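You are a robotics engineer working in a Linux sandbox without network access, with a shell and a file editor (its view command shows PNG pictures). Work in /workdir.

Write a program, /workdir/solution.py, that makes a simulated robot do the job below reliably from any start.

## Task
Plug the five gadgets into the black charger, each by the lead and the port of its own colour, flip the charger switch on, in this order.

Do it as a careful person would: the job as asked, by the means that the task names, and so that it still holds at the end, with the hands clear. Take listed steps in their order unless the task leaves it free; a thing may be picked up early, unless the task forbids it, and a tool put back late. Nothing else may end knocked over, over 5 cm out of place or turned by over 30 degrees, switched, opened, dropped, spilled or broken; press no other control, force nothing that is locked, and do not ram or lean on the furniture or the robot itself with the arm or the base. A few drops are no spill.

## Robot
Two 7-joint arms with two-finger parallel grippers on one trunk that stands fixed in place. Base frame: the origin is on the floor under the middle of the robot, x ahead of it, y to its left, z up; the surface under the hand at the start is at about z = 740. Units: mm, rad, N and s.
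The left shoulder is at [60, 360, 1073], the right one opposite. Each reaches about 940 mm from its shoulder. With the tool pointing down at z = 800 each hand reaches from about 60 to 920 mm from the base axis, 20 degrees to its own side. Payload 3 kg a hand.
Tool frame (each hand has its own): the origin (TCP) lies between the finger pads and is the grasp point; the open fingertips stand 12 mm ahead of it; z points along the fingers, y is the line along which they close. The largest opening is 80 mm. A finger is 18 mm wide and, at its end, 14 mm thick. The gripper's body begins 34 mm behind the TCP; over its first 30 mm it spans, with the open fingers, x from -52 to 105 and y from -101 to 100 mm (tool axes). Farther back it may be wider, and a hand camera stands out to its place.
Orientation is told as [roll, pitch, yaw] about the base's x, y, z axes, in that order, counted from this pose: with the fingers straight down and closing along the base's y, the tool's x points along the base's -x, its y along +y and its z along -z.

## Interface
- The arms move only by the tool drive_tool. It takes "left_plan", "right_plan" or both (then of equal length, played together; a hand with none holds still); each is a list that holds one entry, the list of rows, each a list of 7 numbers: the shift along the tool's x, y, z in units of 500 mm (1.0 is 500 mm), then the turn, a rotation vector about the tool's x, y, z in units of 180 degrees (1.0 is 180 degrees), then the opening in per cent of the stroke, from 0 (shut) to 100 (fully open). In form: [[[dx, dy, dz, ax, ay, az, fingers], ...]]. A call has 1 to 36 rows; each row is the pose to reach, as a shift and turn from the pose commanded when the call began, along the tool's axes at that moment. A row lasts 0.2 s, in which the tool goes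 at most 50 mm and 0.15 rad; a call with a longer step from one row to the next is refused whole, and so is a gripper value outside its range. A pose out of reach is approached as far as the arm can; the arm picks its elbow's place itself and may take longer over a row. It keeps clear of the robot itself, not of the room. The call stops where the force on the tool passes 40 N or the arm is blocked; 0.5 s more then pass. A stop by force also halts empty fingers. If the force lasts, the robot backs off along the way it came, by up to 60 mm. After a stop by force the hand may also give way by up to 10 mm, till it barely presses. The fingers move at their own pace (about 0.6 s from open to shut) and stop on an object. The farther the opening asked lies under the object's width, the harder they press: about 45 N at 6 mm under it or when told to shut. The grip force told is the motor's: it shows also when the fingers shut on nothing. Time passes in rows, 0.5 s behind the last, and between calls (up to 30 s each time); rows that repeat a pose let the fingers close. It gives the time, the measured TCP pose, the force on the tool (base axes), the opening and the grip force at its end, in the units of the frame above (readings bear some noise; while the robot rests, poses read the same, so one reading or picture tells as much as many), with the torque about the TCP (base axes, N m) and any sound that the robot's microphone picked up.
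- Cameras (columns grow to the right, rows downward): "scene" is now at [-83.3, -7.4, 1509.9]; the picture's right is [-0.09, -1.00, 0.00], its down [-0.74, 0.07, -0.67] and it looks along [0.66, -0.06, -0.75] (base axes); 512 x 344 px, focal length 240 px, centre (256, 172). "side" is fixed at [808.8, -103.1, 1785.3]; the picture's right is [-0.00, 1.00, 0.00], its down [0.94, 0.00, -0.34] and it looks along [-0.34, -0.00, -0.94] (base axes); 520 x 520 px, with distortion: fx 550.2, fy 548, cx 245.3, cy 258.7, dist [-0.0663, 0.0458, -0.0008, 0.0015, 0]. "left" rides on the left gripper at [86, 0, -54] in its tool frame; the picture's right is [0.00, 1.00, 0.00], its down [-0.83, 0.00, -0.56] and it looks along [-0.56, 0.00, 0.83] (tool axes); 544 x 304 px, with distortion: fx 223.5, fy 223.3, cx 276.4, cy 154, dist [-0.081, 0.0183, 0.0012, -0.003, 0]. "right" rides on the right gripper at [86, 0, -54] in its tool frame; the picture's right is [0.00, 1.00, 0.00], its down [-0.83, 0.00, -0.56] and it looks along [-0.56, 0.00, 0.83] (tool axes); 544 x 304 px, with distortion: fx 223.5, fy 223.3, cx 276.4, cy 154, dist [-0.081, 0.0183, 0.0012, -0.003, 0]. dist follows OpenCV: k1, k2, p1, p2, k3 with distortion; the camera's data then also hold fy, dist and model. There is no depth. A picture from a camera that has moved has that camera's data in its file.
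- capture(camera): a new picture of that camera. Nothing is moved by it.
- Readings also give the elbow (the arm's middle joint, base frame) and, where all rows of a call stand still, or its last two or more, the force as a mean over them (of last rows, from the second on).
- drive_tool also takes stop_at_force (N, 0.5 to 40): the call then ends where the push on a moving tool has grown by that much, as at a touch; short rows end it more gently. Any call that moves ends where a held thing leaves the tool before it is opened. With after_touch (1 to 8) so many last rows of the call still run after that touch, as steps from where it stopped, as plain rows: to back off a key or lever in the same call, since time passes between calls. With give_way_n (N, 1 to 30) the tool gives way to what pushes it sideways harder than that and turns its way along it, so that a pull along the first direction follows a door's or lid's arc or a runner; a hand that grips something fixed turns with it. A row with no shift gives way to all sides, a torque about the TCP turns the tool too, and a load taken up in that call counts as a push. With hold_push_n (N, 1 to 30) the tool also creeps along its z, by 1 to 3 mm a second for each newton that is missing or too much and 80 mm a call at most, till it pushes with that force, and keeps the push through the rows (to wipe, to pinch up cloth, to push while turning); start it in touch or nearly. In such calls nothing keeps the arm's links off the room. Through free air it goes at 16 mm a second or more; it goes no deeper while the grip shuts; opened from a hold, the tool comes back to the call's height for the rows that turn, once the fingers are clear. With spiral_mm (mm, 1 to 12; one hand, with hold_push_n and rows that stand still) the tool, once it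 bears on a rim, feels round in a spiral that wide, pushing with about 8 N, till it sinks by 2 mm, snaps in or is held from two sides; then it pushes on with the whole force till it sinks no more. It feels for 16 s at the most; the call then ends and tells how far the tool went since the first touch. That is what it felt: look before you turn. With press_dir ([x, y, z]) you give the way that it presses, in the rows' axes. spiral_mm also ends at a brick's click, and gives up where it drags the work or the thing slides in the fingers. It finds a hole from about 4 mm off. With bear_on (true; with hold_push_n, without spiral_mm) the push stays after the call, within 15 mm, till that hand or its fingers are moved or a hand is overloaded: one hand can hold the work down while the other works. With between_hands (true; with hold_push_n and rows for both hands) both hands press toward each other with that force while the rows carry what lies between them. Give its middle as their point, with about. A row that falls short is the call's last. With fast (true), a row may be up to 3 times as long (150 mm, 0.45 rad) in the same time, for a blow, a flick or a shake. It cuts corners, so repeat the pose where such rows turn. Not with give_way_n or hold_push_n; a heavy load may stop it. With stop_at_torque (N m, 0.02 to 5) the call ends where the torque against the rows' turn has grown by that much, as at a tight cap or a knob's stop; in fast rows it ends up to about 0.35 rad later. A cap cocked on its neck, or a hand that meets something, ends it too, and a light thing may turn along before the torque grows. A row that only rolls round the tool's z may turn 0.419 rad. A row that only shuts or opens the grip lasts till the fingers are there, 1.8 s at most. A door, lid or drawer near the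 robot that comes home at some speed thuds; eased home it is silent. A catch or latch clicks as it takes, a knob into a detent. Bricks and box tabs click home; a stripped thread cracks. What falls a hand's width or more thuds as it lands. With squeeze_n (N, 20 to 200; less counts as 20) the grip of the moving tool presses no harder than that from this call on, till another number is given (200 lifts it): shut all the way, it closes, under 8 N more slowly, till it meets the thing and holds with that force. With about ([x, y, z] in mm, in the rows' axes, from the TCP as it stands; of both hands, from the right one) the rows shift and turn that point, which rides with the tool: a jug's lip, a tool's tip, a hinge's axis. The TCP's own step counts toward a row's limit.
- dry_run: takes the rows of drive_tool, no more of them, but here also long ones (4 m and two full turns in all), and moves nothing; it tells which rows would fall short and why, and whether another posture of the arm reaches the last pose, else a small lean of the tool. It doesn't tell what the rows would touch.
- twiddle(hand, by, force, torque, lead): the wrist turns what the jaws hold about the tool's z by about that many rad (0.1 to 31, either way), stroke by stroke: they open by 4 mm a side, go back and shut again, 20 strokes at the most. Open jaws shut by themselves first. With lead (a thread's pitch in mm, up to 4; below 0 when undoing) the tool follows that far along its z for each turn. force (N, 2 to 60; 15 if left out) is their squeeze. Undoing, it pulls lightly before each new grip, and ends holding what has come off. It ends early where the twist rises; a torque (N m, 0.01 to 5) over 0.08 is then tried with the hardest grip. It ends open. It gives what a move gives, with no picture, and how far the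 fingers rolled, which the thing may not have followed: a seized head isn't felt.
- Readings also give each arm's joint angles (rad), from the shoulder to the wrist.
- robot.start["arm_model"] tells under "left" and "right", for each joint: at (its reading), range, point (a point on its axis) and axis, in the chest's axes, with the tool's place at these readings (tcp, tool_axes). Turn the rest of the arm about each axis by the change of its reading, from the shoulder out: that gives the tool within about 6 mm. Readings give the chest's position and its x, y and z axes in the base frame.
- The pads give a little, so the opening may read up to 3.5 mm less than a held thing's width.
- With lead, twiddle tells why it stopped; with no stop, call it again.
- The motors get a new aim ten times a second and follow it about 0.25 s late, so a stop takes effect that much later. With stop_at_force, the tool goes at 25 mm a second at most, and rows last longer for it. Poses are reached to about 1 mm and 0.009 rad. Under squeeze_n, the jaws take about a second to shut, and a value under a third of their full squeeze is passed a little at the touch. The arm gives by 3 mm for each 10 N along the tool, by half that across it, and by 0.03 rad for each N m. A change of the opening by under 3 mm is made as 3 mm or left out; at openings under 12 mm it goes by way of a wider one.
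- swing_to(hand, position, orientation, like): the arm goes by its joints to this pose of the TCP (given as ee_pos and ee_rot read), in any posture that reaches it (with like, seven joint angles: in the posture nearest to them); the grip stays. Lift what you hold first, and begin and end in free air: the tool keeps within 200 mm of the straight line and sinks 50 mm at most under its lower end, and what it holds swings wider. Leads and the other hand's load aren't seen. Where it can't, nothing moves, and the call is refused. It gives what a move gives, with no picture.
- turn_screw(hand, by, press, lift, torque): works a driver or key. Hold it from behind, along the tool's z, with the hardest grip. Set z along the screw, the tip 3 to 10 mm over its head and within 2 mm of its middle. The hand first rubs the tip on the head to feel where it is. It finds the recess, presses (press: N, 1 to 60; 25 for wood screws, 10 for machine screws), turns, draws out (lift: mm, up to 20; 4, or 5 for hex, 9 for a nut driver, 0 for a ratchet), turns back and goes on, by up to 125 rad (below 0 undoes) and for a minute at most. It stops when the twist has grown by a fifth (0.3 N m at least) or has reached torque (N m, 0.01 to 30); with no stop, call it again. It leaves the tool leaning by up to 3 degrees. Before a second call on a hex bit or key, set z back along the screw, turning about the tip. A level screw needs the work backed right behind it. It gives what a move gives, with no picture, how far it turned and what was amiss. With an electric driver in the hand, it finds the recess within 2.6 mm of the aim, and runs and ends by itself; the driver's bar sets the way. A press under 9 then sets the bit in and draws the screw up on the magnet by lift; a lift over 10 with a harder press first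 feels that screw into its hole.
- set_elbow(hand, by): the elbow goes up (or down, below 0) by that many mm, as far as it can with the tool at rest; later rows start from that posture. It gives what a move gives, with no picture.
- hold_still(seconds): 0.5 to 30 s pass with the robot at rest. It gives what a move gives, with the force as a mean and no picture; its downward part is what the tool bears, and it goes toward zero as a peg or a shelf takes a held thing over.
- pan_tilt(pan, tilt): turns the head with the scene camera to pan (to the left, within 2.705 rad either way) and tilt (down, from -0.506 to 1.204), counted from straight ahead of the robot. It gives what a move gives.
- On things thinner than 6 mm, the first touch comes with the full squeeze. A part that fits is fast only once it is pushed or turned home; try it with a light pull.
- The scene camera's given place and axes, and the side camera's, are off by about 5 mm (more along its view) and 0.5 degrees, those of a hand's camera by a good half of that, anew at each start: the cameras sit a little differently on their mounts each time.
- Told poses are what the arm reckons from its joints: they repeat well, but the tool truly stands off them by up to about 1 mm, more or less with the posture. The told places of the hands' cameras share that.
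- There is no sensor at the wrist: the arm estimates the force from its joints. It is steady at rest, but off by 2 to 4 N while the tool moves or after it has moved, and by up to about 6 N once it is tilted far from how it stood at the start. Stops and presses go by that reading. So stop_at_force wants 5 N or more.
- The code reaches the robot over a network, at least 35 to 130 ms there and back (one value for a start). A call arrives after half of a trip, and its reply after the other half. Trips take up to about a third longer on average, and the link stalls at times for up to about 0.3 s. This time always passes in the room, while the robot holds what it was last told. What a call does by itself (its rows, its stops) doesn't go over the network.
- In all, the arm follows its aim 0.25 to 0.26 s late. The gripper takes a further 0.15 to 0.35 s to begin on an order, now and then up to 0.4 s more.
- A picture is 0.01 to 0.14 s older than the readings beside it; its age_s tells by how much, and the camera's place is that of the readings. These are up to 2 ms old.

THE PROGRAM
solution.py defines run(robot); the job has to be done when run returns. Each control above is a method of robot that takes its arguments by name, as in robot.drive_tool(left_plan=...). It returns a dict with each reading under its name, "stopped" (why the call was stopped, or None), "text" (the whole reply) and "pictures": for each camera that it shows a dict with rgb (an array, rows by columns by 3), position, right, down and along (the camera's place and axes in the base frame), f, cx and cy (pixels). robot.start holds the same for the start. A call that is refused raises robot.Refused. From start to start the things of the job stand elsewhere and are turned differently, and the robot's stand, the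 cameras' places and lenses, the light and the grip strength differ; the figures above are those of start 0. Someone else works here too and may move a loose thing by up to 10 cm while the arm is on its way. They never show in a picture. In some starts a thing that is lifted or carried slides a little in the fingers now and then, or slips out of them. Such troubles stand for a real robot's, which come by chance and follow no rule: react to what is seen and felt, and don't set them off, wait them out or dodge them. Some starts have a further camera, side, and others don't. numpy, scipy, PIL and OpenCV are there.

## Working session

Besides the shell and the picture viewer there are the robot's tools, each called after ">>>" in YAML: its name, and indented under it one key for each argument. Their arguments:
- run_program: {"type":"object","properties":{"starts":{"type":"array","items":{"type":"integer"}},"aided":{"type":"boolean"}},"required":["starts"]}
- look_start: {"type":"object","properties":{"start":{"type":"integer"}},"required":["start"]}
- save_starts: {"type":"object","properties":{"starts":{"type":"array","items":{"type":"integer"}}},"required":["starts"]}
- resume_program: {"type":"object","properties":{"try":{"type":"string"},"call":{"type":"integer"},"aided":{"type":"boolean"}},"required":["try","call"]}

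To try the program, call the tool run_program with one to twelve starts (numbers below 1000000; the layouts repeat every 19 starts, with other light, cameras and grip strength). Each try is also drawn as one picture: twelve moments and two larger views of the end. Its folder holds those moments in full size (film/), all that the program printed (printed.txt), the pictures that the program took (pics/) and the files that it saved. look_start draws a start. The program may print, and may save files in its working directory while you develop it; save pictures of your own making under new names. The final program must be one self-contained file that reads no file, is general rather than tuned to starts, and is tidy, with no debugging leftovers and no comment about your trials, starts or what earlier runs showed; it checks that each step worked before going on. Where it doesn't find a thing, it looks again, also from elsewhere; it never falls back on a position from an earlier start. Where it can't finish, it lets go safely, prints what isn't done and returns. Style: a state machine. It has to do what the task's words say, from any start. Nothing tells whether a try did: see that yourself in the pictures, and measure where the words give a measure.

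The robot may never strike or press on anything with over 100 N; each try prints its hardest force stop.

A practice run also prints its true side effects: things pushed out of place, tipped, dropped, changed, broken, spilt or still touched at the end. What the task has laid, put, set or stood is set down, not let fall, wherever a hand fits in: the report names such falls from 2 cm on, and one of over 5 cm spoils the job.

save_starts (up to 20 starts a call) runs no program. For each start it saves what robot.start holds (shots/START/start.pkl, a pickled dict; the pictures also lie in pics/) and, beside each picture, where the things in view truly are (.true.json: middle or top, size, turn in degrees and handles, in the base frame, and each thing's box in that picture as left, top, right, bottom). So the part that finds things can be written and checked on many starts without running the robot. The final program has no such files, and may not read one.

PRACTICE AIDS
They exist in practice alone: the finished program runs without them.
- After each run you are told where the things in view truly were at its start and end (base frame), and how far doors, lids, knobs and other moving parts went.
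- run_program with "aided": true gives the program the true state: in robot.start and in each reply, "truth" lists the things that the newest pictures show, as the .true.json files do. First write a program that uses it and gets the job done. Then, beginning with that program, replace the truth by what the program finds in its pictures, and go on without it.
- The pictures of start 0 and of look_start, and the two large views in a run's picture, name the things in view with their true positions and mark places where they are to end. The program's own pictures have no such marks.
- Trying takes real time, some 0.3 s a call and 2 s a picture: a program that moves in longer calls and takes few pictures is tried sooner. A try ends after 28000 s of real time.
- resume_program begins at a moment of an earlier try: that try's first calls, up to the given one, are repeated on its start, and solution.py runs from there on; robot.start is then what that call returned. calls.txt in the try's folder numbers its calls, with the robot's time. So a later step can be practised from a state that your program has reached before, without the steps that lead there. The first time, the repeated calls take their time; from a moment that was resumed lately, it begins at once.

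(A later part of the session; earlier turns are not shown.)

```bash
cd /workdir && cat src/h_plan.py
```

```text
# --------------------------------------------------------------------------- planning

PLUG_OPENING, PUSH_OPENING = 24.0, 36.0
PUSH_LEAN, PUSH_HEIGHT = 40.0, 38.0
PUSH_TIP = 12 * np.sin(np.radians(PUSH_LEAN)) + 9 * np.cos(np.radians(PUSH_LEAN))
LAYING_RUN, CORD = 80.0, 4.0
PORT_SIGHTS = ((-70, 0, 130), (-50, 0, 66), (-60, 22, 95), (-60, -22, 95), (-95, 0, 80))


@dataclass(frozen=True)
class Grasp:
    """How the hand stands to a plug: its angles, and how far along the plug and above the
    table the fingertips are."""
    lean: float
    roll: float = 0.0
    turn: float = 0.0
    along: float = -5.0
    lift: float = 1.0

    @cached_property
    def tips(self):
        half = PLUG_OPENING / 2 + 14
        return box(-9, 9, -half, half, 12, 12) @ Pose(0, 0, 0, self.turn, self.lean,
                                                      self.roll).rotation.T

    def ground(self, near):
        """Points beside the plug, from this far off its middle out to the fingers' backs."""
        across = np.arange(near, PLUG_OPENING / 2 + 15, 1.5)
        return grid(self.along + np.arange(-10, 11, 2), np.r_[-across, across], [3]).reshape(-1, 3)

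    def pose(self, plug):
        u, v, _ = self.tips.mean(axis=0)
        return Pose.at(plug.to_base([self.along - u, -v, self.lift - self.tips[:, 2].min()]),
                       plug.yaw + self.turn, self.lean, self.roll)


FIRM_GRASPS = [Grasp(24), Grasp(28, along=-8), Grasp(17)]
ANY_GRASPS = [Grasp(lean, roll, turn, along) for roll in (0, 10, -10, 20, -20)
              for turn in (0, 180) for lean in (15, 0) for along in (-3, 4, -10)]
CORD_GRASPS = [Grasp(lean, 0, turn, 0, 0.3) for lean in (0, 15, 28) for turn in (0, 180)]


class Planner:
    """Finds moves that the arms can make without touching what they shouldn't."""

    def __init__(self, room, arms):
        self.room, self.arms = room, arms

    def nearer_first(self, point):
        return sorted(self.arms, key=lambda arm: -arm.side * point[1])

    def fits(self, arm, poses, opening, margin, **options):
        return (max(map(arm.strain, poses)) < 0.994
                and self.room.hand_clearance(arm, poses, opening, **options) >= margin)

    def fitting(self, arm, poses, opening, margin=12):
        return [pose for pose in poses if self.fits(arm, [pose], opening, margin)]

    def routes(self, arm, goal, opening):
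        """Free paths to a pose, the shortest first."""
        room, ends = self.room, [arm.aim, arm.wound(goal)]
        margin = min([11] + [room.hand_clearance(arm, [pose], opening) for pose in ends]) - 1
        front = room.charger.x if room.charger else np.inf
        paths = {}
        for height, back in itertools.product((0, 130, 200, 290), (-np.inf, 110, 170)):
            limit = front - back if back > 0 else np.inf
            paths[tuple(replace(pose.at_least(room.table + height), x=min(pose.x, limit))
                        for pose in ends)] = None
        for path in sorted(([ends[0], *middle, ends[1]] for middle in paths),
                           key=lambda path: len(between(path, 10, 90))):
            if (max(map(arm.stretch, path[1:])) < max(0.994, arm.stretch(arm.aim) + 0.001)
                    and room.hand_clearance(arm, path, opening) >= margin):
                yield path[1:]

    def drift(self, colour):
        """The v at which a push brings a gadget to the batten, and how far it can be steered."""
        gap, v, turn = self.room.stance(colour)
        return v + max(gap, 0) * np.tan(np.radians(turn / 2)), 0.15 * gap + 4 if gap > -8 else -1

    def slots(self):
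        """For each gadget the v at which it is to be backed: all in a row beside the charger, as
        near as can be to where a push brings them, with more room for those that are carried."""
        room, slots = self.room, {}
        for side in (1, -1):
            row = sorted((colour for colour in COLOURS if side * GADGETS[colour].side > 0),
                         key=HALF_LEAD.get)
            natural, play = np.transpose([self.drift(colour) for colour in row])
            halves = np.array([GADGETS[colour].width / 2 + 2 for colour in row])
            packed = CHARGER[2][3] + 2 * np.cumsum(halves) - halves
            spare = BATTEN[3] - 28 - packed[-1]
            weights = np.array([5.0 if room.is_backed(colour) else 1.0 for colour in row])
            weights[(play < 0) | (side * natural < packed - play)] = 0.05
            gaps, _ = nnls(np.tri(len(row)) * weights[:, None],
                           np.clip(side * natural - packed, 0, spare) * weights)
            gaps = np.append(gaps, spare - gaps.sum())
            for k, colour in enumerate(row):
                if abs(packed[k] + gaps[:k + 1].sum() - side * natural[k]) > max(play[k], 0):
                    margin = min(28, (gaps[k] + gaps[k + 1]) / 2)
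                    gaps[k:k + 2] += np.clip(0, margin - gaps[k], gaps[k + 1] - margin) * np.array([1, -1])
                slots[colour] = side * (packed[k] + gaps[:k + 1].sum())
        return slots

    def gadget_sights(self, arm, colour):
        frame = self.room.gadgets[colour]
        return self.fitting(arm, [
            Pose.at(Frame.at(frame.origin, yaw).to_base(point), yaw, lean)
            for yaw in (frame.yaw, 0) for point, lean in (
                ((-85, 0, 150), 0), ((-70, 0, 200), -5), ((-60, 0, 260), -15), ((-150, 0, 260), 0))], 80)

    def stages(self, colour, v):
        """Where a gadget may be set down: before its slot or, on the way, behind the batten."""
        room = self.room
        gaps = [8, 20] + [BATTEN[0] - BATTEN[1] - GADGETS[colour].depth - 5] * int(
            room.stance(colour)[0] < -8)
        frames = [room.slot(colour, v, gap) for gap in gaps]
        if abs(room.stance(colour)[1] - v) < 4 and abs(room.stance(colour)[2]) < 4:
            return frames[:1] if frames[0].distance(room.gadgets[colour]) > 8 else []
        return frames

    def push(self, arm, colour, v):
        """Poses in which the fingertips push a gadget's face toward its slot, as far as its
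        neighbours leave room for the hand, and about how far it then still has to go."""
        room, depth = self.room, GADGETS[colour].depth
        natural, play = self.drift(colour)
        if abs(v - natural) > play:
            return None
        backs = [frame.shifted(depth) for frame in (room.gadgets[colour], room.slot(colour, v))]
        backs = [Pose.at(back.origin, back.yaw) for back in backs]
        frames = [Frame.at(back.position, back.yaw).shifted(-depth)
                  for back in backs[:1] + between(backs, 4, 2)]
        if room.gadget_clearance(colour, frames, without=("batten",)) < -2:
            return None
        poses = [Pose.at(frame.to_base([-PUSH_TIP, 0, PUSH_HEIGHT]), frame.yaw, PUSH_LEAN)
                 for frame in [frames[0].shifted(-12)] + frames]
        poses.insert(0, poses[0].moved(40 * UP - 20 * heading(poses[0].yaw)))
        clear = list(itertools.takewhile(
            lambda pose: self.fits(arm, [pose], PUSH_OPENING, 2, without=(colour,)), poses))
        return (clear, 4 * (len(poses) - len(clear))) if len(clear) >= min(len(poses), 6) else None

    def carry(self, arm, colour, goal):
        """Poses in which a gadget is approached from above, gripped, carried and set down."""
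        gadget, start = GADGETS[colour], self.room.gadgets[colour]
        for hold_yaw, lean, flip in itertools.product(
                gadget.hold_yaws, (0, 12, -12, 24, -24, 28, 34, 40), (0, 180)):
            grip = arm.wound(Pose.at(start.to_base(gadget.hold), start.yaw + hold_yaw + flip, lean))
            turn = goal.yaw - start.yaw + gadget.hold_yaws[0] - hold_yaw
            end = Pose.at(goal.to_base(gadget.hold), grip.yaw + turn, lean)
            if all(self.fits(arm, [pose.moved(45 * UP), pose], 80, 2, without=without)
                   for pose, without in ((grip, ()), (end, (colour,)))):
                if path := self.carrying_path(arm, colour, grip, end, goal):
                    return [grip.moved(45 * UP), grip] + path
        return None

    def carrying_path(self, arm, colour, grip, end, goal):
        """A path with one corner on which the hand and the gadget in it stay clear: the lowest
        with ample room, or else with the most."""
        def clearance(*poses):
            return self.room.gadget_clearance(colour, [
                self.held(colour, pose, goal.yaw - end.yaw) for pose in between(poses, 8, 5)])

        corners = [end] + [
            replace(grip, x=grip.x + ahead * (end.x - grip.x), y=y + wide,
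                    yaw=grip.yaw + turned * (end.yaw - grip.yaw))
            for wide in (0, -20, 20) for ahead, y in ((0, end.y), (1, grip.y), (0.35, end.y))
            for turned in (1, 0.5, 0)]
        options = []
        for lift, corner in itertools.product((16, 56, 70), corners):
            path = [pose.moved(lift * UP) for pose in (grip, corner, end)]
            at_ends = min(clearance(path[0], path[0]), clearance(path[2], path[2]))
            if at_ends > -2 and clearance(path[2], end) > 0:
                room = clearance(*path)
                if room > min(4, at_ends) - 1 and self.fits(arm, path, 80, 3, without=(colour,)):
                    options.append((room, path + [end]))
                    if room > min(14, at_ends) - 1:
                        break
        return max(options, key=lambda option: option[0])[1] if options else None

    @staticmethod
    def held(colour, pose, turn):
        """The frame of a gadget in the hand, which it is turned from by this much."""
        yaw = pose.yaw + turn
        return Frame.at(pose.position - Frame(0, 0, 0, yaw).to_base(GADGETS[colour].hold), yaw)

    def can_take(self, arm, grasp, plug):
        pose = grasp.pose(plug)
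        return arm.stretch(pose) > 0.33 and self.fits(arm, [pose.moved(50 * UP), pose], PLUG_OPENING, 3)

    def can_insert(self, arm, grasp, port):
        seat = self.room.seat(port)
        home = grasp.pose(seat)
        return self.fits(arm, [grasp.pose(seat.shifted(-25)), home,
                               home.moved(-45 * home.rotation[:, 2])], PLUG_OPENING, 1.5)

    def takers(self, port):
        """The arms that can put a plug in a port."""
        return [arm for arm in self.arms if any(self.can_insert(arm, firm, port) for firm in FIRM_GRASPS)]

    def firm_grasp(self, arm, plug, port):
        """A grasp in which an arm can take a plug and put it in a port, or None."""
        seat = self.room.seat(port)
        for grasp in FIRM_GRASPS:
            turn = arm.wound(grasp.pose(plug)).yaw - arm.wound(grasp.pose(seat)).yaw
            if (abs(turn) < 150 and self.can_insert(arm, grasp, port)
                    and self.can_take(arm, grasp, plug)):
                return grasp
        return None

    def loose_grasps(self, arm, plug):
        """Grasps in which an arm can move a plug, with no other plug under its fingers; those
        with the least cord there first. The fingers shut above any cord."""
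        chart, options = self.room.chart, []
        for grasp in ANY_GRASPS:
            if chart.sample(chart.bulk, plug.to_base(grasp.ground(13))).mean() < 0.03:
                cords = chart.sample(chart.cords, plug.to_base(grasp.ground(10))).mean()
                turn = arm.wound(grasp.pose(plug)).yaw - arm.wound(grasp.pose(self.room.charger)).yaw
                options.append((200 * cords + abs(grasp.roll) + 0.2 * grasp.turn
                                + 0.5 * max(abs(turn) - 180, 0),
                                replace(grasp, lift=CORD + 0.3) if cords > 0.02 else grasp))
        return (grasp for _, grasp in sorted(options, key=lambda option: option[0])
                if self.can_take(arm, grasp, plug))

    def lies_free(self, plug):
        """Whether no lead lies across a plug or where the fingers have to go."""
        chart = self.room.chart

        def covered(points):
            return np.sum(chart.sample(chart.cords, plug.to_base(points)) > 0.5) > 2

        return not (covered(FIRM_GRASPS[0].ground(10.5)) or all(
            covered(grid(np.arange(-20, 27, 1.5), (10.5 * side, 12 * side), [3])) for side in (-1, 1)))

    def plug_sights(self, arm, plug):
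        yaws = sorted((plug.yaw, plug.yaw + 180, 0), key=lambda yaw: abs(
            arm.twist(Pose.at(plug.origin, yaw))) > 145)
        return self.fitting(arm, [
            Pose.at(plug.origin + ahead * heading(yaw) + height * UP, yaw, lean)
            for ahead, height, lean in ((45, 80, -5), (45, 130, -10), (10, 110, 10), (70, 250, -25))
            for yaw in yaws], PLUG_OPENING, 8)

    def within_lead(self, colour, frame):
        return all(frame.distance(anchor) < 2 * HALF_LEAD[colour] - 120
                   for anchor in self.room.anchors(colour))

    def resting_places(self, port, point, run):
        """Clear places for a plug with a run of its cord behind it, the best first. A hand can put
        the plug in its port from there even if its lead turns it somewhat."""
        room, options = self.room, []
        places = room.charger.to_base(
            grid(np.arange(-290, -79, 15), np.arange(-360, 331, 15), [0]).reshape(-1, 3))
        costs = (4000 * room.chart.clutter(port.colour, places)
                 + 0.25 * np.linalg.norm(places - room.frame(port).origin, axis=1))
        for yaw in (-55, -30, 0, 30, 55):
            ways = places - run * heading(yaw) - point
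            bends = np.abs(wrap(np.degrees(np.arctan2(ways[:, 1], ways[:, 0])) - yaw))
            options += [(cost, Frame.at(place, yaw)) for cost, place in zip(
                costs + 0.15 * np.linalg.norm(ways, axis=1) + 0.2 * bends, places)]
        takers = self.takers(port)
        for _, place in sorted(options, key=lambda option: option[0]):
            behind, turned = place.shifted(-run), [place.shifted(turn=turn) for turn in (-25, 25)]
            if (room.charger.to_local(behind.origin)[0] > TABLE_FRONT + 20
                    and self.within_lead(port.colour, place) and self.within_lead(port.colour, behind)
                    and any(all(taker.strain(FIRM_GRASPS[1].pose(frame)) < 0.97 for frame in turned)
                            and self.firm_grasp(taker, place, port) for taker in takers)):
                yield place

    def resting_place(self, arm, grasp, plug, port):
        """Where the hand can lay a plug that it holds, or None."""
        return next((place for place in self.resting_places(port, plug.origin, LAYING_RUN)
                     if self.can_take(arm, grasp, place)
                     and self.can_take(arm, grasp, place.shifted(-LAYING_RUN))), None)

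    def loose_points(self, colour):
        """The points of a lead, except where it hangs from a port."""
        points = self.room.chart.trace(colour)
        for anchor in self.room.anchors(colour):
            u, v, _ = anchor.to_local(points).T
            points = points[(u < -110) | (np.abs(v) > 35)]
        return points

    def hiding_place(self, colour, turn):
        """Where a plug that doesn't show may be: by turns where its lead is nearest to the table's
        edge or the gadgets, and where it is thickest."""
        chart, points = self.room.chart, self.loose_points(colour)
        u, v, _ = chart.frame.to_local(points).T
        score = np.max([TABLE_FRONT - u, np.abs(v) - TABLE_HALF, u - 10], axis=0)
        if turn % 2 and not self.room.at_edge(points).any():
            score = chart.sample(cv2.blur(chart.leads[colour], (11, 11)), points)
        return points[np.argmax(score)] if len(points) else None

    def runs(self, colour, ends):
        """Points of a lead, and how far along it each is from the nearest of some ends."""
        points = self.loose_points(colour)[::2]
        if not len(points):
            return points, np.zeros(0)
        hops = np.linalg.norm(points[:, None] - points, axis=2)
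        starts = [np.argmin(np.linalg.norm(points - end, axis=1)) for end in ends]
        return points, dijkstra(hops + 2 * (hops - 12).clip(0), indices=starts, min_only=True)

    def cord_spots(self, colour, points, runs, best, play):
        """Where a cord can be pinched alone, within some play of the best run from its end: the
        frames along the cord with their runs, the best first."""
        chart, yaws, flaws = self.room.chart, range(-90, 90, 15), []
        for yaw in yaws:
            on, beside = (points[:, None] + Frame(0, 0, 0, yaw).to_base(offsets) * [1, 1, 0]
                          for offsets in (grid(np.arange(-9, 10, 3), [0], [0]).reshape(-1, 3),
                                          CORD_GRASPS[0].ground(8)))
            flaws.append(100 * (1 - chart.sample(chart.leads[colour], on).mean(axis=1))
                         + 900 * chart.sample(chart.cords + 2 * chart.bulk, beside).mean(axis=1))
        flaw, turn = np.min(flaws, axis=0), np.argmin(flaws, axis=0)
        room = chart.distance_to_others(colour, points)
        usable = ((np.abs(runs - best) < play) & (room > 12) & (flaw < 160)
                  & (chart.frame.to_local(points)[:, 0] > TABLE_FRONT + 18))
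        order = np.argsort(np.abs(runs - best) + 4 * (30 - room).clip(0) + flaw)
        return [(Frame(*points[k, :2], self.room.table, yaws[turn[k]]), runs[k])
                for k in order[usable[order]][::3]]

    def hoists(self, arm, spot, end, length, goal, way, tether=lambda pose: pose):
        """Grasps and paths by which a cord, pinched at a spot, is peeled off the table till a
        length of it hangs free, and is laid out again, pointing a way, with the pinch at a goal."""
        def arc(pose, foot):
            return [tether(pose.moved((1 - np.cos(angle)) * (foot - pose.position) * [1, 1, 0]
                                      + np.sin(angle) * (length + spare) * UP))
                    for angle, spare in zip(np.radians([25, 55, 90]), (-30, -15, 35))]

        def hangs_clear(start, stop):
            points = np.linspace((start.position + stop.position) / 2, stop.position, 12)
            return all(self.room.clearance(points * [1, 1, 0] + (self.room.table + z) * UP, 45) > 0
                       for z in (45, 120, 195))

        if not self.plug_sights(arm, spot):
            return
        for run, grasp in itertools.product((1.0, 0.85, 0.7), CORD_GRASPS):
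            first, last = (arm.wound(grasp.pose(frame)) for frame in (spot, goal))
            down = (arc(last, goal.origin + run * length * heading(way))[::-1]
                    + [tether(last.moved(15 * UP))])
            if (abs(first.yaw - last.yaw) < 170 and self.can_take(arm, grasp, spot)
                    and self.fits(arm, down, PLUG_OPENING, 3)):
                for share in (0.9, 0.5, 0.1):
                    up = arc(first, spot.origin + share * (end - spot.origin))
                    if hangs_clear(up[-1], down[0]) and self.fits(arm, [first] + up + down, 0, 3):
                        yield grasp, spot, up + down
                        break

    def lane_hoists(self, arm, colour, plugs):
        """Ways to lift a whole lead by its bend and lay it in its lane. There are none if the bend
        stands on edge, for it would then hook round a finger."""
        half, lane = HALF_LEAD[colour] + 13, self.room.lane(colour)
        points, runs = self.runs(colour, plugs)
        bend = points[np.abs(runs - min(runs.max(initial=0), half)) < 50]
        if len(bend) < 10 or (np.linalg.eigvalsh(np.cov(bend[:, :2].T))[0] < 6.5 ** 2
                              and not self.room.at_edge(bend).any()):
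            return
        for spot, run in self.cord_spots(colour, points, runs, half, 130):
            across = lane.shifted(turn=-np.copysign(90, spot.to_local(points.mean(axis=0))[1]))
            yield from self.hoists(arm, spot, np.mean(plugs, axis=0), half + abs(half - run) + 15,
                                   across, lane.yaw)

    def end_hoists(self, arm, port, end, turn):
        """Ways to lift a plug by its cord and lay it in the open, by turns from farther along the
        cord. If it hangs over the table's edge, all that doesn't show of the cord hangs with it."""
        room, colour, length = self.room, port.colour, 2 * HALF_LEAD[port.colour] - 40
        places = list(itertools.islice(self.resting_places(port, end, 100), 0, 40, 8))
        spots = self.cord_spots(colour, *self.runs(colour, [end]), 70 + 45 * (turn % 3), 200)
        anchors = room.anchors(colour)
        for (spot, run), place in itertools.product(spots[::2], places):
            if anchors and room.at_edge(end):
                run = max(run, length - spot.distance(anchors[0]))
            along = place.shifted(PLUG_HALF - run - 30, turn=180 * (spot.to_local(end)[0] < 0))
            if room.charger.to_local(along.origin)[0] > TABLE_FRONT + 15:
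                yield from self.hoists(arm, spot, end, run + 30, along, place.yaw,
                                       partial(self.tethered, anchors, length - run))

    @staticmethod
    def tethered(anchors, length, pose):
        """A pose, drawn in as far as a cord of some length from the anchors requires."""
        for anchor in anchors:
            rise = min(pose.z - anchor.z, 0.85 * length)
            out = (pose.position - anchor.origin) * [1, 1, 0]
            out *= min(1, np.sqrt(length ** 2 - rise ** 2) / np.linalg.norm(out))
            pose = pose.moved(anchor.origin + out + rise * UP - pose.position)
        return pose

    def switch_presses(self):
        """Arms and poses in which the shut fingers touch only the switch's far end, the best first."""
        point, options = self.room.charger.to_base(SWITCH + [10, 0, 2]), []
        for arm, yaw, lean in itertools.product(self.arms, (0, -15, -30, -45, -60, -75, -90, 90),
                                                (-24, -12, 12, 18, 24, 32, 40)):
            pose = Pose(0, 0, 0, yaw, lean)
            tips = box(-9, 9, -14, 14, 12, 12) @ pose.rotation.T
            tips = tips[tips[:, 2] < tips[:, 2].min() + 1]
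            pose = pose.moved(point - tips[tips[:, 0] < tips[:, 0].min() + 1].mean(axis=0))
            path = [pose.moved(30 * UP), pose.moved(-5 * UP)]
            room = self.room.hand_clearance(arm, path, 0, fingers=False)
            if arm.strain(pose) < 0.98 and room > 0:
                options.append((0.1 * abs(lean) + 20 * arm.strain(pose) - min(room, 15), arm, pose))
        return [option[1:] for option in sorted(options, key=lambda option: option[0])]
```

```bash
cd /workdir && cat src/c_shapes.py src/d_view.py src/e_fit.py
```

```text
# --------------------------------------------------------------------------- shapes

PORT_HEIGHT = 27.8
RING = (6.1, 12.0)                   # inner and outer radius of a port's ring
PAD = (9.5, -5.5, 9.4, 8.75)         # a pad's front, rear, depth and half width

SOCKETS = np.arange(-2, 3) * 38.0    # v of the charger's ports
SWITCH, LAMP = np.array([43.4, -70.3, 60.0]), np.array([42.0, -40.0, 55.0])
CHARGER = ((0, 76, -101, 101, 0, 55), (28, 58, -81, -60, 55, 63), (41, 64, -128, 128, 0, 8))
BATTEN = (87, 106, -468, 468, 0, 42)  # in the charger's frame
TABLE_FRONT, TABLE_HALF = -342.0, 650.0

PLUG_HALF, PLUG_AXIS, PIN = 14.0, 6.0, 9.0
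PLUG_BODY = rounded(-PLUG_HALF, PLUG_HALF, -6, 6, 0, 12, 2.0)
SEATED_PLUG = (-42, 0, -6, 6, 15, PORT_HEIGHT + 6)  # in its port's frame
PLUG_TAIL = np.vstack([box(-14, -14, -3.5, 3.5, 2.5, 9.5), box(-25, -25, -2.5, 2.5, 3.5, 8.5)])


@dataclass(frozen=True)
class Gadget:
    """A gadget: its coloured base, the boxes (u, v and z limits) of what stands on it, how
    it is held from above, and its side of the charger."""
    depth: float
    width: float
    height: float
    upper: tuple
    hold: tuple                      # the point between the pads
    hold_width: float
    hold_yaws: tuple                 # 0: the pads take its sides, 90: its front and back
    side: int

    @cached_property
    def base(self):
        return rounded(*self.boxes[0], 6.3)

    @cached_property
    def boxes(self):
        return ((0, self.depth, -self.width / 2, self.width / 2, 0, self.height),) + self.upper

    @cached_property
    def points(self):
        return np.vstack([surface(limits) for limits in self.boxes])


GADGETS = {
    "blue": Gadget(88, 83, 50, ((40, 86, -40, 40, 50, 144), (10, 34, 4, 28, 50, 150),
                                (-6, 26, 12, 20, 150, 212), (12, 34, -30, -8, 50, 57)),
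                   (63, -14, 128), 46, (90,), 1),
    "pink": Gadget(77, 72, 49, ((23, 63, -19, 19, 49, 168), (7, 42, -20, 20, 128, 170)),
                   (38, 0, 149), 40, (0,), 1),
    "yellow": Gadget(70.5, 84, 128, ((-4, 0, -34, 34, 50, 66),), (35.3, 0, 111), 70.5, (90,), -1),
    "green": Gadget(75, 70, 49, ((8, 68, -27, 27, 49, 150), (-18, 68, -17, 17, 148, 169)),
                    (37, 0, 160), 34, (0,), -1),
    "red": Gadget(78, 78, 45, ((33, 47, -7, 7, 45, 100), (33, 47, -49, 49, 122, 174),
                               (33, 47, -42, 42, 106, 190), (33, 47, -26, 26, 99, 197)),
                  (40, 0, 183), 12, (90, 55, 125, 40, 140), -1),
}


# How far the bend of a lead that lies doubled is from its plugs.
HALF_LEAD = {"pink": 211, "blue": 260, "yellow": 234, "red": 294, "green": 245}

# The lanes in which the leads wait for their turn, by the side of their gadgets: the u and v of
# the bend in the charger's frame, and the way the plugs point. They are filled from the outside
# and emptied from the inside, so that no lead ever has to be drawn from under another.
LANES = {-1: ((-295, 555, 4), (-300, 452, 8), (-305, 345, 13)),
         1: ((-295, -295, 48), (-300, -58, 25))}


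def finger_solids(opening):
    solids = []
    for side in (-1, 1):
        def slab(half, near, far, z):
            return box(-half, half, side * (opening / 2 + near), side * (opening / 2 + far), z, z)
        solids += [np.vstack([slab(9, 0, 14, 10), slab(9, 0, 15, -6)]),
                   np.vstack([slab(9, 7, 17, -5), slab(11, 17, 28, -34)])]
    return solids

# --------------------------------------------------------------------------- pictures

# Hue window and the saturations at which a pixel counts as none and as all of the colour.
PAINT = {
    "red": (-9, 8, 0.20, 0.55),
    "pink": (-62, -8, 0.09, 0.32),
    "yellow": (39, 85, 0.22, 0.60),
    "green": (98, 168, 0.14, 0.42),
    "blue": (208, 233, 0.26, 0.46),
    "orange": (17, 30, 0.50, 0.68),
}
# Hue windows for the tint that a thin cord gives to the table.
TINTS = {"pink": (-55, -11), "red": (-11, 22), "yellow": (32, 70), "green": (72, 170),
         "blue": (185, 245)}


def told_place(picture):
    axes = np.column_stack([picture["right"], picture["down"], picture["along"]])
    return np.array(picture["position"], float), Rotation.from_matrix(axes).as_matrix()


class Camera:
    """Lens, colour cast and mounting of a hand camera, from a picture taken at rest."""
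    MARGIN = np.array([24, 12])

    def __init__(self, picture, tool):
        origin, axes = told_place(picture)
        self.tool = (tool.position - origin) @ axes, axes.T @ tool.rotation
        lens = np.array([[picture["f"], 0, picture["cx"]],
                         [0, picture.get("fy", picture["f"]), picture["cy"]], [0, 0, 1]], float)
        ideal = lens.copy()
        ideal[:2, 2] += self.MARGIN
        size = np.array(picture["rgb"].shape[1::-1])
        self.focal, self.centre = np.diag(ideal)[:2], ideal[:2, 2]
        self.maps = cv2.initUndistortRectifyMap(
            lens, np.array(picture.get("dist", np.zeros(5)), float), None, ideal,
            tuple(map(int, size + 2 * self.MARGIN)), cv2.CV_32FC1)
        self.inside = np.all([(m > 1) & (m < n - 2) for m, n in zip(self.maps, size)], axis=0)
        self.mount = np.zeros(6)
        pixels = picture["rgb"].reshape(-1, 3).astype(np.float32)
        top = pixels.max(axis=1)
        grey = pixels[(pixels.min(axis=1) > 0.7 * top) & (top > 60) & (top < 245)]
        self.cast = (np.median(grey / grey.mean(axis=1, keepdims=True), axis=0)
                     if len(grey) > 500 else np.ones(3, np.float32))


class View:
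    """An undistorted, white-balanced picture, and where it was taken from."""

    def __init__(self, camera, picture, opening):
        self.camera, self.opening = camera, opening
        self.rgb = cv2.remap(picture["rgb"].astype(np.float32), *camera.maps,
                             cv2.INTER_CUBIC).clip(0, 255) / camera.cast
        self.told = origin, axes = told_place(picture)
        self.tool = origin + axes @ camera.tool[0], axes @ camera.tool[1]
        self.remount(camera.mount)

    def remount(self, mount):
        origin, axes = self.told
        self.origin = origin + axes @ mount[:3]
        self.axes = axes @ Rotation.from_rotvec(mount[3:], degrees=True).as_matrix()

    def from_tool(self, points):
        return np.asarray(points, float) @ self.tool[1].T + self.tool[0]

    def depth(self, points):
        return (np.asarray(points) - self.origin) @ self.axes[:, 2]

    def project(self, points):
        local = (np.asarray(points) - self.origin) @ self.axes
        return (local[..., :2] / np.maximum(local[..., 2:], 3.0) * self.camera.focal
                + self.camera.centre)

    def hit(self, pixels, point, normal=UP):
        """Where the rays through the pixels meet a plane."""
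        flat = (np.asarray(pixels, float) - self.camera.centre) / self.camera.focal
        rays = flat @ self.axes[:, :2].T + self.axes[:, 2]
        return self.origin + rays * (((point - self.origin) @ normal) / (rays @ normal))[..., None]

    def sample(self, image, points):
        """Values of a map of this view at points in space; zero outside the picture."""
        points = np.asarray(points)
        pixels = self.project(points).astype(np.float32)
        pixels[self.depth(points) < 5] = -9
        values = cv2.remap(image.astype(np.float32, copy=False),
                           pixels.reshape(-1, pixels.shape[-2], 2), None, cv2.INTER_LINEAR)
        return values.reshape(points.shape[:-1] + image.shape[2:])

    def outline(self, corners):
        return cv2.convexHull(self.project(corners).astype(np.float32))[:, 0]

    def cover(self, solids, grow=0):
        """Mask of the pixels that convex solids cover."""
        mask = np.zeros(self.rgb.shape[:2], np.uint8)
        for corners in solids:
            if self.depth(corners).max() > 5:
                cv2.fillConvexPoly(mask, self.outline(corners).clip(-9e3, 9e3).round()
                                   .astype(np.int32), 1)
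        return cv2.dilate(mask, np.ones((2 * grow + 1,) * 2, np.uint8)) > 0

    @cached_property
    def clear(self):
        """Mask of the pixels that show the room rather than the hand's own fingers."""
        fingers = [self.from_tool(corners) for corners in finger_solids(self.opening)]
        return self.camera.inside & ~self.cover(fingers, grow=1)

    @cached_property
    def paint(self):
        """For each colour, how much of each pixel it fills."""
        hue, saturation, value = cv2.split(
            cv2.cvtColor(cv2.GaussianBlur(self.rgb, (0, 0), 0.6), cv2.COLOR_RGB2HSV))
        hue = (hue + 90) % 360 - 90
        lit = ramp(value, 18, 32)
        return {name: (ramp(hue, low - 2, low + 2) * ramp(hue, high + 2, high - 2)
                       * ramp(saturation, none, full) * lit).astype(np.float32)
                for name, (low, high, none, full) in PAINT.items()}

    @cached_property
    def any_paint(self):
        return np.max([self.paint[colour] for colour in COLOURS], axis=0)

    def cords(self, points, shown):
        """For each colour, which points of a grid on the table its lead covers. Cords are too
        thin to show their full colour, so they are told by how they tint their surroundings."""
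        light = np.log(self.sample(cv2.GaussianBlur(self.rgb, (0, 0), 0.6), points) + 8)
        tint = (light - light.mean(axis=2, keepdims=True)) * shown[..., None]
        tint -= cv2.medianBlur((128 + 250 * tint).clip(0, 255).astype(np.uint8), 35) / 250 - 0.51
        tint = tint @ np.array([[0.816, 0], [-0.408, 0.707], [-0.408, -0.707]]) * shown[..., None]
        strength = np.linalg.norm(tint, axis=2)
        across, along = np.moveaxis(cv2.GaussianBlur(tint * strength[..., None], (0, 0), 1), 2, 0)
        hue = (np.degrees(np.arctan2(along, across)) + 90) % 360 - 90
        layers = {}
        for colour, (low, high) in TINTS.items():
            own = (strength * (hue > low) * (hue <= high)).astype(np.float32)
            peak = cv2.dilate(own, np.ones((7, 7)))
            layers[colour] = ramp(own / (peak + 1e-3), 0.45, 0.7) * ramp(own, 0.05, 0.09)
        return layers

    def foreign(self, colour):
        """Mask of the pixels on or next to a lead or gadget of another colour."""
        others = np.max([self.paint[c] for c in COLOURS if c != colour], axis=0)
        solid = cv2.morphologyEx((others > 0.6).astype(np.uint8), cv2.MORPH_OPEN, np.ones((2, 2)))
        return (cv2.dilate(solid, np.ones((3, 3))) > 0) & (self.paint[colour] < 0.7)


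def strongest_rise(profiles, steps):
    """Place and steepness of the strongest rise in each row of profiles."""
    slope = np.gradient(cv2.GaussianBlur(profiles, (9, 1), 1.2), axis=1)
    rows, peak = np.arange(len(slope)), slope[:, 1:-1].argmax(axis=1) + 1
    before, top, after = (slope[rows, peak + k] for k in (-1, 0, 1))
    shift = np.clip(0.5 * (after - before) / np.maximum(2 * top - before - after, 1e-6), -1, 1)
    return steps[peak] + shift * (steps[1] - steps[0]), top


def profiles(image, pixels, normals, steps):
    """Values of a picture along lines through the pixels."""
    at = (pixels[:, None] + normals[:, None] * steps[:, None]).astype(np.float32)
    return cv2.remap(image.astype(np.float32, copy=False), at, None, cv2.INTER_LINEAR)


def pad_edges(view):
    """Points on the edges of the dark finger pads, and the edges' normals in the picture."""
    half, (front, rear, depth, wide) = view.opening / 2, PAD
    points, along, outward = [], [], []
    for side, share in itertools.product((-1, 1), np.linspace(0.25, 0.8, 6)):
        y = side * (half + share * depth)
        points += [(wide, y, front), (-wide, y, rear),
                   (wide, side * (half + depth), rear + share * (front - rear))]
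        along += [(0, 1, 0), (0, 1, 0), (0, 0, 1)]
        outward += [(0, 0, 1), (0, 0, -1), (0, side, 0)]
    pixels, along, outward = (view.project(view.from_tool(np.add(points, step)))
                              for step in (0, along, outward))
    normals = (along - pixels)[:, ::-1] * [1, -1]
    normals /= np.linalg.norm(normals, axis=1, keepdims=True)
    normals *= np.sign(np.sum(normals * (outward - pixels), axis=1))[:, None]
    return view.from_tool(points), normals


def calibrate(views):
    """Find how a hand camera truly sits from where it sees its own pads. True if it fits."""
    shifts = np.array(list(itertools.product(range(-10, 11), range(-10, 11), range(-14, 15, 2))))
    contrast, edges = 0, []
    for view in views:
        view.remount(np.zeros(6))
        points, normals = pad_edges(view)
        grey = np.sqrt(view.rgb.mean(axis=2))
        pixels = view.project(points - (shifts @ view.axes.T)[:, None]).astype(np.float32)
        outside, inside = (cv2.remap(grey, (pixels + step * normals).astype(np.float32), None,
                                     cv2.INTER_LINEAR) for step in (2, -2))
        contrast = contrast + (outside - inside).clip(-3, 3).sum(axis=1)
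        edges.append((view, points, normals, grey))
    found, steps = [], np.arange(-5, 5.1, 0.5)
    for view, points, normals, grey in edges:
        pixels = view.project(points - view.axes @ shifts[np.argmax(contrast)])
        offset, steepness = strongest_rise(profiles(grey, pixels, normals, steps), steps)
        found.append((view, points, pixels + normals * offset[:, None], normals, steepness > 0.15))

    def misfit(guess):
        errors = []
        for view, points, pixels, normals, good in found:
            view.remount(guess[:6])
            errors.append((np.sum((pixels - view.project(points)) * normals, axis=1)
                           - guess[6])[good])
        return np.concatenate(errors)

    spread = np.array([3, 3, 4, 0.06, 0.06, 0.15, 0.5])
    fit = least_squares(lambda guess: np.r_[misfit(guess), 0.5 * guess / spread], np.zeros(7),
                        loss="soft_l1", f_scale=0.5)
    good = np.sum(np.abs(misfit(fit.x)) < 0.8) > 0.7 * len(points) * len(views)
    if good:
        views[0].camera.mount = fit.x[:6]
    for view in views:
        view.remount(view.camera.mount)
    return good


def fit_ring(view, centre, yaw, signal, search=8.0):
    """Centre of the port ring near a point of an upright face, or None if none shows there.

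    The signal is a map of the view in which the ring is brighter than the face.
    """
    normal, side = heading(yaw), heading(yaw + 90)
    sight = centre - view.origin
    if sight @ normal < 0.3 * np.linalg.norm(sight) or view.depth(centre) < 20:
        return None
    inner, outer = RING
    reach = np.arange(-search - 16, search + 16.1, 0.5)
    plane = centre + reach[None, :, None] * side + reach[:, None, None] * UP
    radius = np.hypot(*np.meshgrid(*[np.arange(-16, 16.1, 0.5)] * 2))
    pattern = ramp(radius, inner - 1, inner + 1) * ramp(radius, outer + 1, outer - 1)
    match = cv2.matchTemplate(view.sample(signal, plane), pattern.astype(np.float32),
                              cv2.TM_CCOEFF_NORMED)
    _, likeness, _, (column, row) = cv2.minMaxLoc(match)
    if likeness < 0.45:
        return None
    centre = plane[row + 32, column + 32]
    angles = np.linspace(0, 2 * np.pi, 40, endpoint=False)
    spokes = np.column_stack([np.cos(angles), np.sin(angles)])
    steps = np.arange(-2.5, 2.6, 0.25)
    for _ in range(2):
        rows, offsets, strengths = [], [], []
        for edge, sense in ((inner, 1), (outer, -1)):
            line = centre + (spokes @ [side, UP])[:, None] * (edge + steps)[:, None]
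            offset, strength = strongest_rise(sense * view.sample(signal, line), steps)
            rows.append(np.column_stack([spokes, np.tile([sense > 0, sense < 0], (40, 1))]))
            offsets.append(offset)
            strengths.append(strength / max(np.percentile(strength, 70), 1e-6)
                             * (view.sample(view.clear, line).min(axis=1) > 0.5))
        rows, offsets = np.vstack(rows), np.concatenate(offsets)
        strong = np.concatenate(strengths) > 0.4
        weight = strong * 1.0
        for _ in range(5):
            shift = np.linalg.lstsq(rows * weight[:, None], offsets * weight, rcond=None)[0]
            error = rows @ shift - offsets
            weight = strong / np.hypot(1, error / 0.3) ** 2
        centre = centre + shift[:2] @ [side, UP]
    on_circle = np.mean(strong & (np.abs(error) < 0.7))
    return centre if on_circle > 0.5 and abs(shift[3]) < 1.5 else None



def trace_outline(view, frame, solids, colour, screen, reach):
    """Points on a model's outline, the pixels at which its colour ends there, the outline's
    normals in the picture, and whether an end was found."""
    points, normals = [], []
    for corners in solids:
        if view.depth(frame.to_base(corners)).min() < 15:
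            continue
        pixels = view.project(frame.to_base(corners))
        hull = cv2.convexHull(pixels.astype(np.float32), returnPoints=False)[:, 0]
        others = view.cover([frame.to_base(c) for c in solids if c is not corners], 1)
        for a, b in zip(hull, np.roll(hull, -1)):
            edge = pixels[b] - pixels[a]
            length = np.linalg.norm(edge)
            count = min(int(length / 1.5), 14)
            normal = edge[::-1] * [1, -1] / max(length, 1e-6)
            for share in (np.arange(count) + 0.5) / max(count, 1):
                column, row = (pixels[a] + share * edge).round().astype(int)
                if (0 <= row < others.shape[0] and 0 <= column < others.shape[1]
                        and not others[row, column] and not screen[row, column]):
                    points.append(corners[a] + share * (corners[b] - corners[a]))
                    normals.append(normal)
    if len(points) < 4:
        return None
    points, normals = np.array(points), np.array(normals)
    pixels = view.project(frame.to_base(points))
    span = 2.5 + reach * view.camera.focal[0] / view.depth(frame.origin)
    steps = np.arange(-span, span + 0.1, 0.5)
    offset, steepness = strongest_rise(
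        -profiles(view.paint[colour], pixels, normals, steps), steps)
    return points, pixels + normals * offset[:, None], normals, steepness > 0.04


def fit_outline(views, frame, solids, colour, screens, reaches=(8, 4, 2, 1)):
    """Shift and turn a model on the table till its outline lies on the edges of its colour.

    Screens are masks of what stands in the way in each view. Returns the frame and the share
    of the outline that is confirmed.
    """
    for reach in reaches:
        traces = [(view, trace) for view, screen in zip(views, screens)
                  if (trace := trace_outline(view, frame, solids, colour, screen, reach))]
        if not traces:
            return frame, 0.0
        found = np.concatenate([trace[3] for _, trace in traces])

        def misfit(guess):
            return np.concatenate([
                np.sum((view.project(guess.to_base(points)) - pixels) * normals, axis=1)
                for view, (points, pixels, normals, _) in traces])

        error = misfit(frame)
        slopes = np.column_stack([misfit(frame.shifted(*step)) - error for step in np.eye(3)]
                                 + [np.ones(len(error))])
        weight = found * 1.0
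        for _ in range(6):
            rows = slopes * weight[:, None]
            step = np.linalg.solve(rows.T @ slopes + np.diag([0.02, 0.02, 0.02, 10]),
                                   -rows.T @ error)
            weight = found / (1 + ((error + slopes @ step) / 0.7) ** 2)
        frame = frame.shifted(*step[:3])
    return frame, float(np.mean(found & (np.abs(error + slopes @ step) < 1.2)))


def find_charger(views, table):
    """The charger's frame, from its row of coloured rings and its orange switch."""
    places = grid(np.arange(400, 1000, 2), np.arange(-500, 500, 2), [table])[:, :, 0]
    spokes = [np.cos(a) * heading(90) + np.sin(a) * UP for a in np.arange(6) * np.pi / 3]
    rings = switch = 0
    for view in views:
        paint = view.any_paint * view.clear
        on, off = (np.mean([view.sample(paint, places + PORT_HEIGHT * UP + radius * spoke)
                            for spoke in spokes], axis=0) for radius in (9, 17))
        hole = view.sample(paint, places + PORT_HEIGHT * UP)
        rings = rings + np.maximum(on - off - 0.5 * hole, 0) ** 2
        switch = switch + view.sample(view.paint["orange"] * view.clear, places + SWITCH)
    row = sum(np.roll(np.sqrt(rings), int(v / 2), axis=1) for v in SOCKETS)
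    rough = Frame.at(places.reshape(-1, 3)[np.argmax(cv2.blur(row, (3, 3)) ** 2
                                                     * cv2.blur(switch, (9, 9)))], 0)
    frame = fit_rings(views, rough, SOCKETS, True, spread=(10, 10, 0.1, 0.15))
    return frame and replace(frame, z=table)


def fit_rings(views, frame, places, bright, spread):
    """Move a frame (within a spread of u, v, z and yaw) so that the rings at these places of
    its face lie where they are seen. None unless they show in two views."""
    seen = []
    for view, v in itertools.product(views, places):
        signal = view.rgb.max(axis=2) if bright else view.rgb.min(axis=2)
        centre = fit_ring(view, frame.to_base([0, v, PORT_HEIGHT]), frame.yaw, signal, 9)
        if centre is not None:
            seen.append((view, v, view.project(centre)))
    if len({view for view, _, _ in seen}) < 2:
        return None

    def moved(step):
        return Frame.at(frame.to_base(step[:3]), frame.yaw + step[3])

    def misfit(step):
        return np.concatenate([view.project(moved(step).to_base([0, v, PORT_HEIGHT])) - pixel
                               for view, v, pixel in seen] + [0.4 * step / spread])

    return moved(least_squares(misfit, np.zeros(4), loss="soft_l1", f_scale=0.5).x)


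def oriented_template():
    """Points around a plug, and weights that tell where its colour should and shouldn't be."""
    length = np.linspace(-11, 11, 7)
    parts = ((length, (-3.5, 0, 3.5), 1.0), (length, (-11, 11), -0.7),
             ((20, 24, 28), (-4, 0, 4), -0.5), ((-17, -20, -23, -26), (0,), 0.3),
             ((-22, -27), (-8, 8), -0.2))
    points = [grid(u, v, [PLUG_AXIS]).reshape(-1, 3) for u, v, _ in parts]
    weights = [np.full(len(p), part[2] / len(p)) for p, part in zip(points, parts)]
    return np.vstack(points), np.concatenate(weights)


def find_plugs(view, colour, screen, centre, radius):
    """Plugs of a colour that lie within a radius of a point of the table, as (score, frame)."""
    reach = np.arange(-radius, radius, 1.5)
    points = centre + grid(reach, reach, [PLUG_AXIS])[:, :, 0]
    sight = points - view.origin
    steep = np.linalg.norm(sight[..., :2], axis=2) < -1.5 * sight[..., 2]
    paint = view.paint[colour] * ~screen
    thick = cv2.blur(view.sample(paint, points) * steep, (7, 7))
    thick -= cv2.blur(thick, (31, 31))
    paint = np.where(view.foreign(colour) | screen, np.maximum(paint, 0.4), paint)
    template, weights = oriented_template()
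    offsets = grid(np.arange(-12, 13, 2), (-2, 0, 2), [0]).reshape(-1, 1, 3)
    found = []
    for _ in range(6):
        row, column = np.unravel_index(np.argmax(thick), thick.shape)
        if thick[row, column] < 0.35:
            break
        cv2.circle(thick, (int(column), int(row)), 9, 0, -1)
        frames = [Frame.at(points[row, column] - PLUG_AXIS * UP, yaw) for yaw in range(0, 360, 8)]
        scores = view.sample(paint, [f.to_base(template + offsets) for f in frames]) @ weights
        turn, shift = np.unravel_index(np.argmax(scores), scores.shape)
        if scores[turn, shift] < 0.55:
            continue
        frame, confirmed = fit_outline(
            [view], frames[turn].shifted(*offsets[shift, 0, :2]), [PLUG_BODY, PLUG_TAIL], colour,
            [screen | view.foreign(colour)], (2, 1, 0.5))
        found.append((scores[turn, shift] * confirmed, replace(frame, yaw=wrap(frame.yaw))))
    return distinct(found)


def distinct(plugs):
    """The best of the (score, frame) pairs that lie at each place, the best first."""
    kept = []
    for score, frame in sorted(plugs, key=lambda plug: -plug[0]):
        if all(frame.distance(other) > 11 and (abs(other.to_local(frame.origin)[1]) > 8
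                                               or frame.distance(other) > 30)
               for _, other in kept):
            kept.append((score, frame))
    return kept
```

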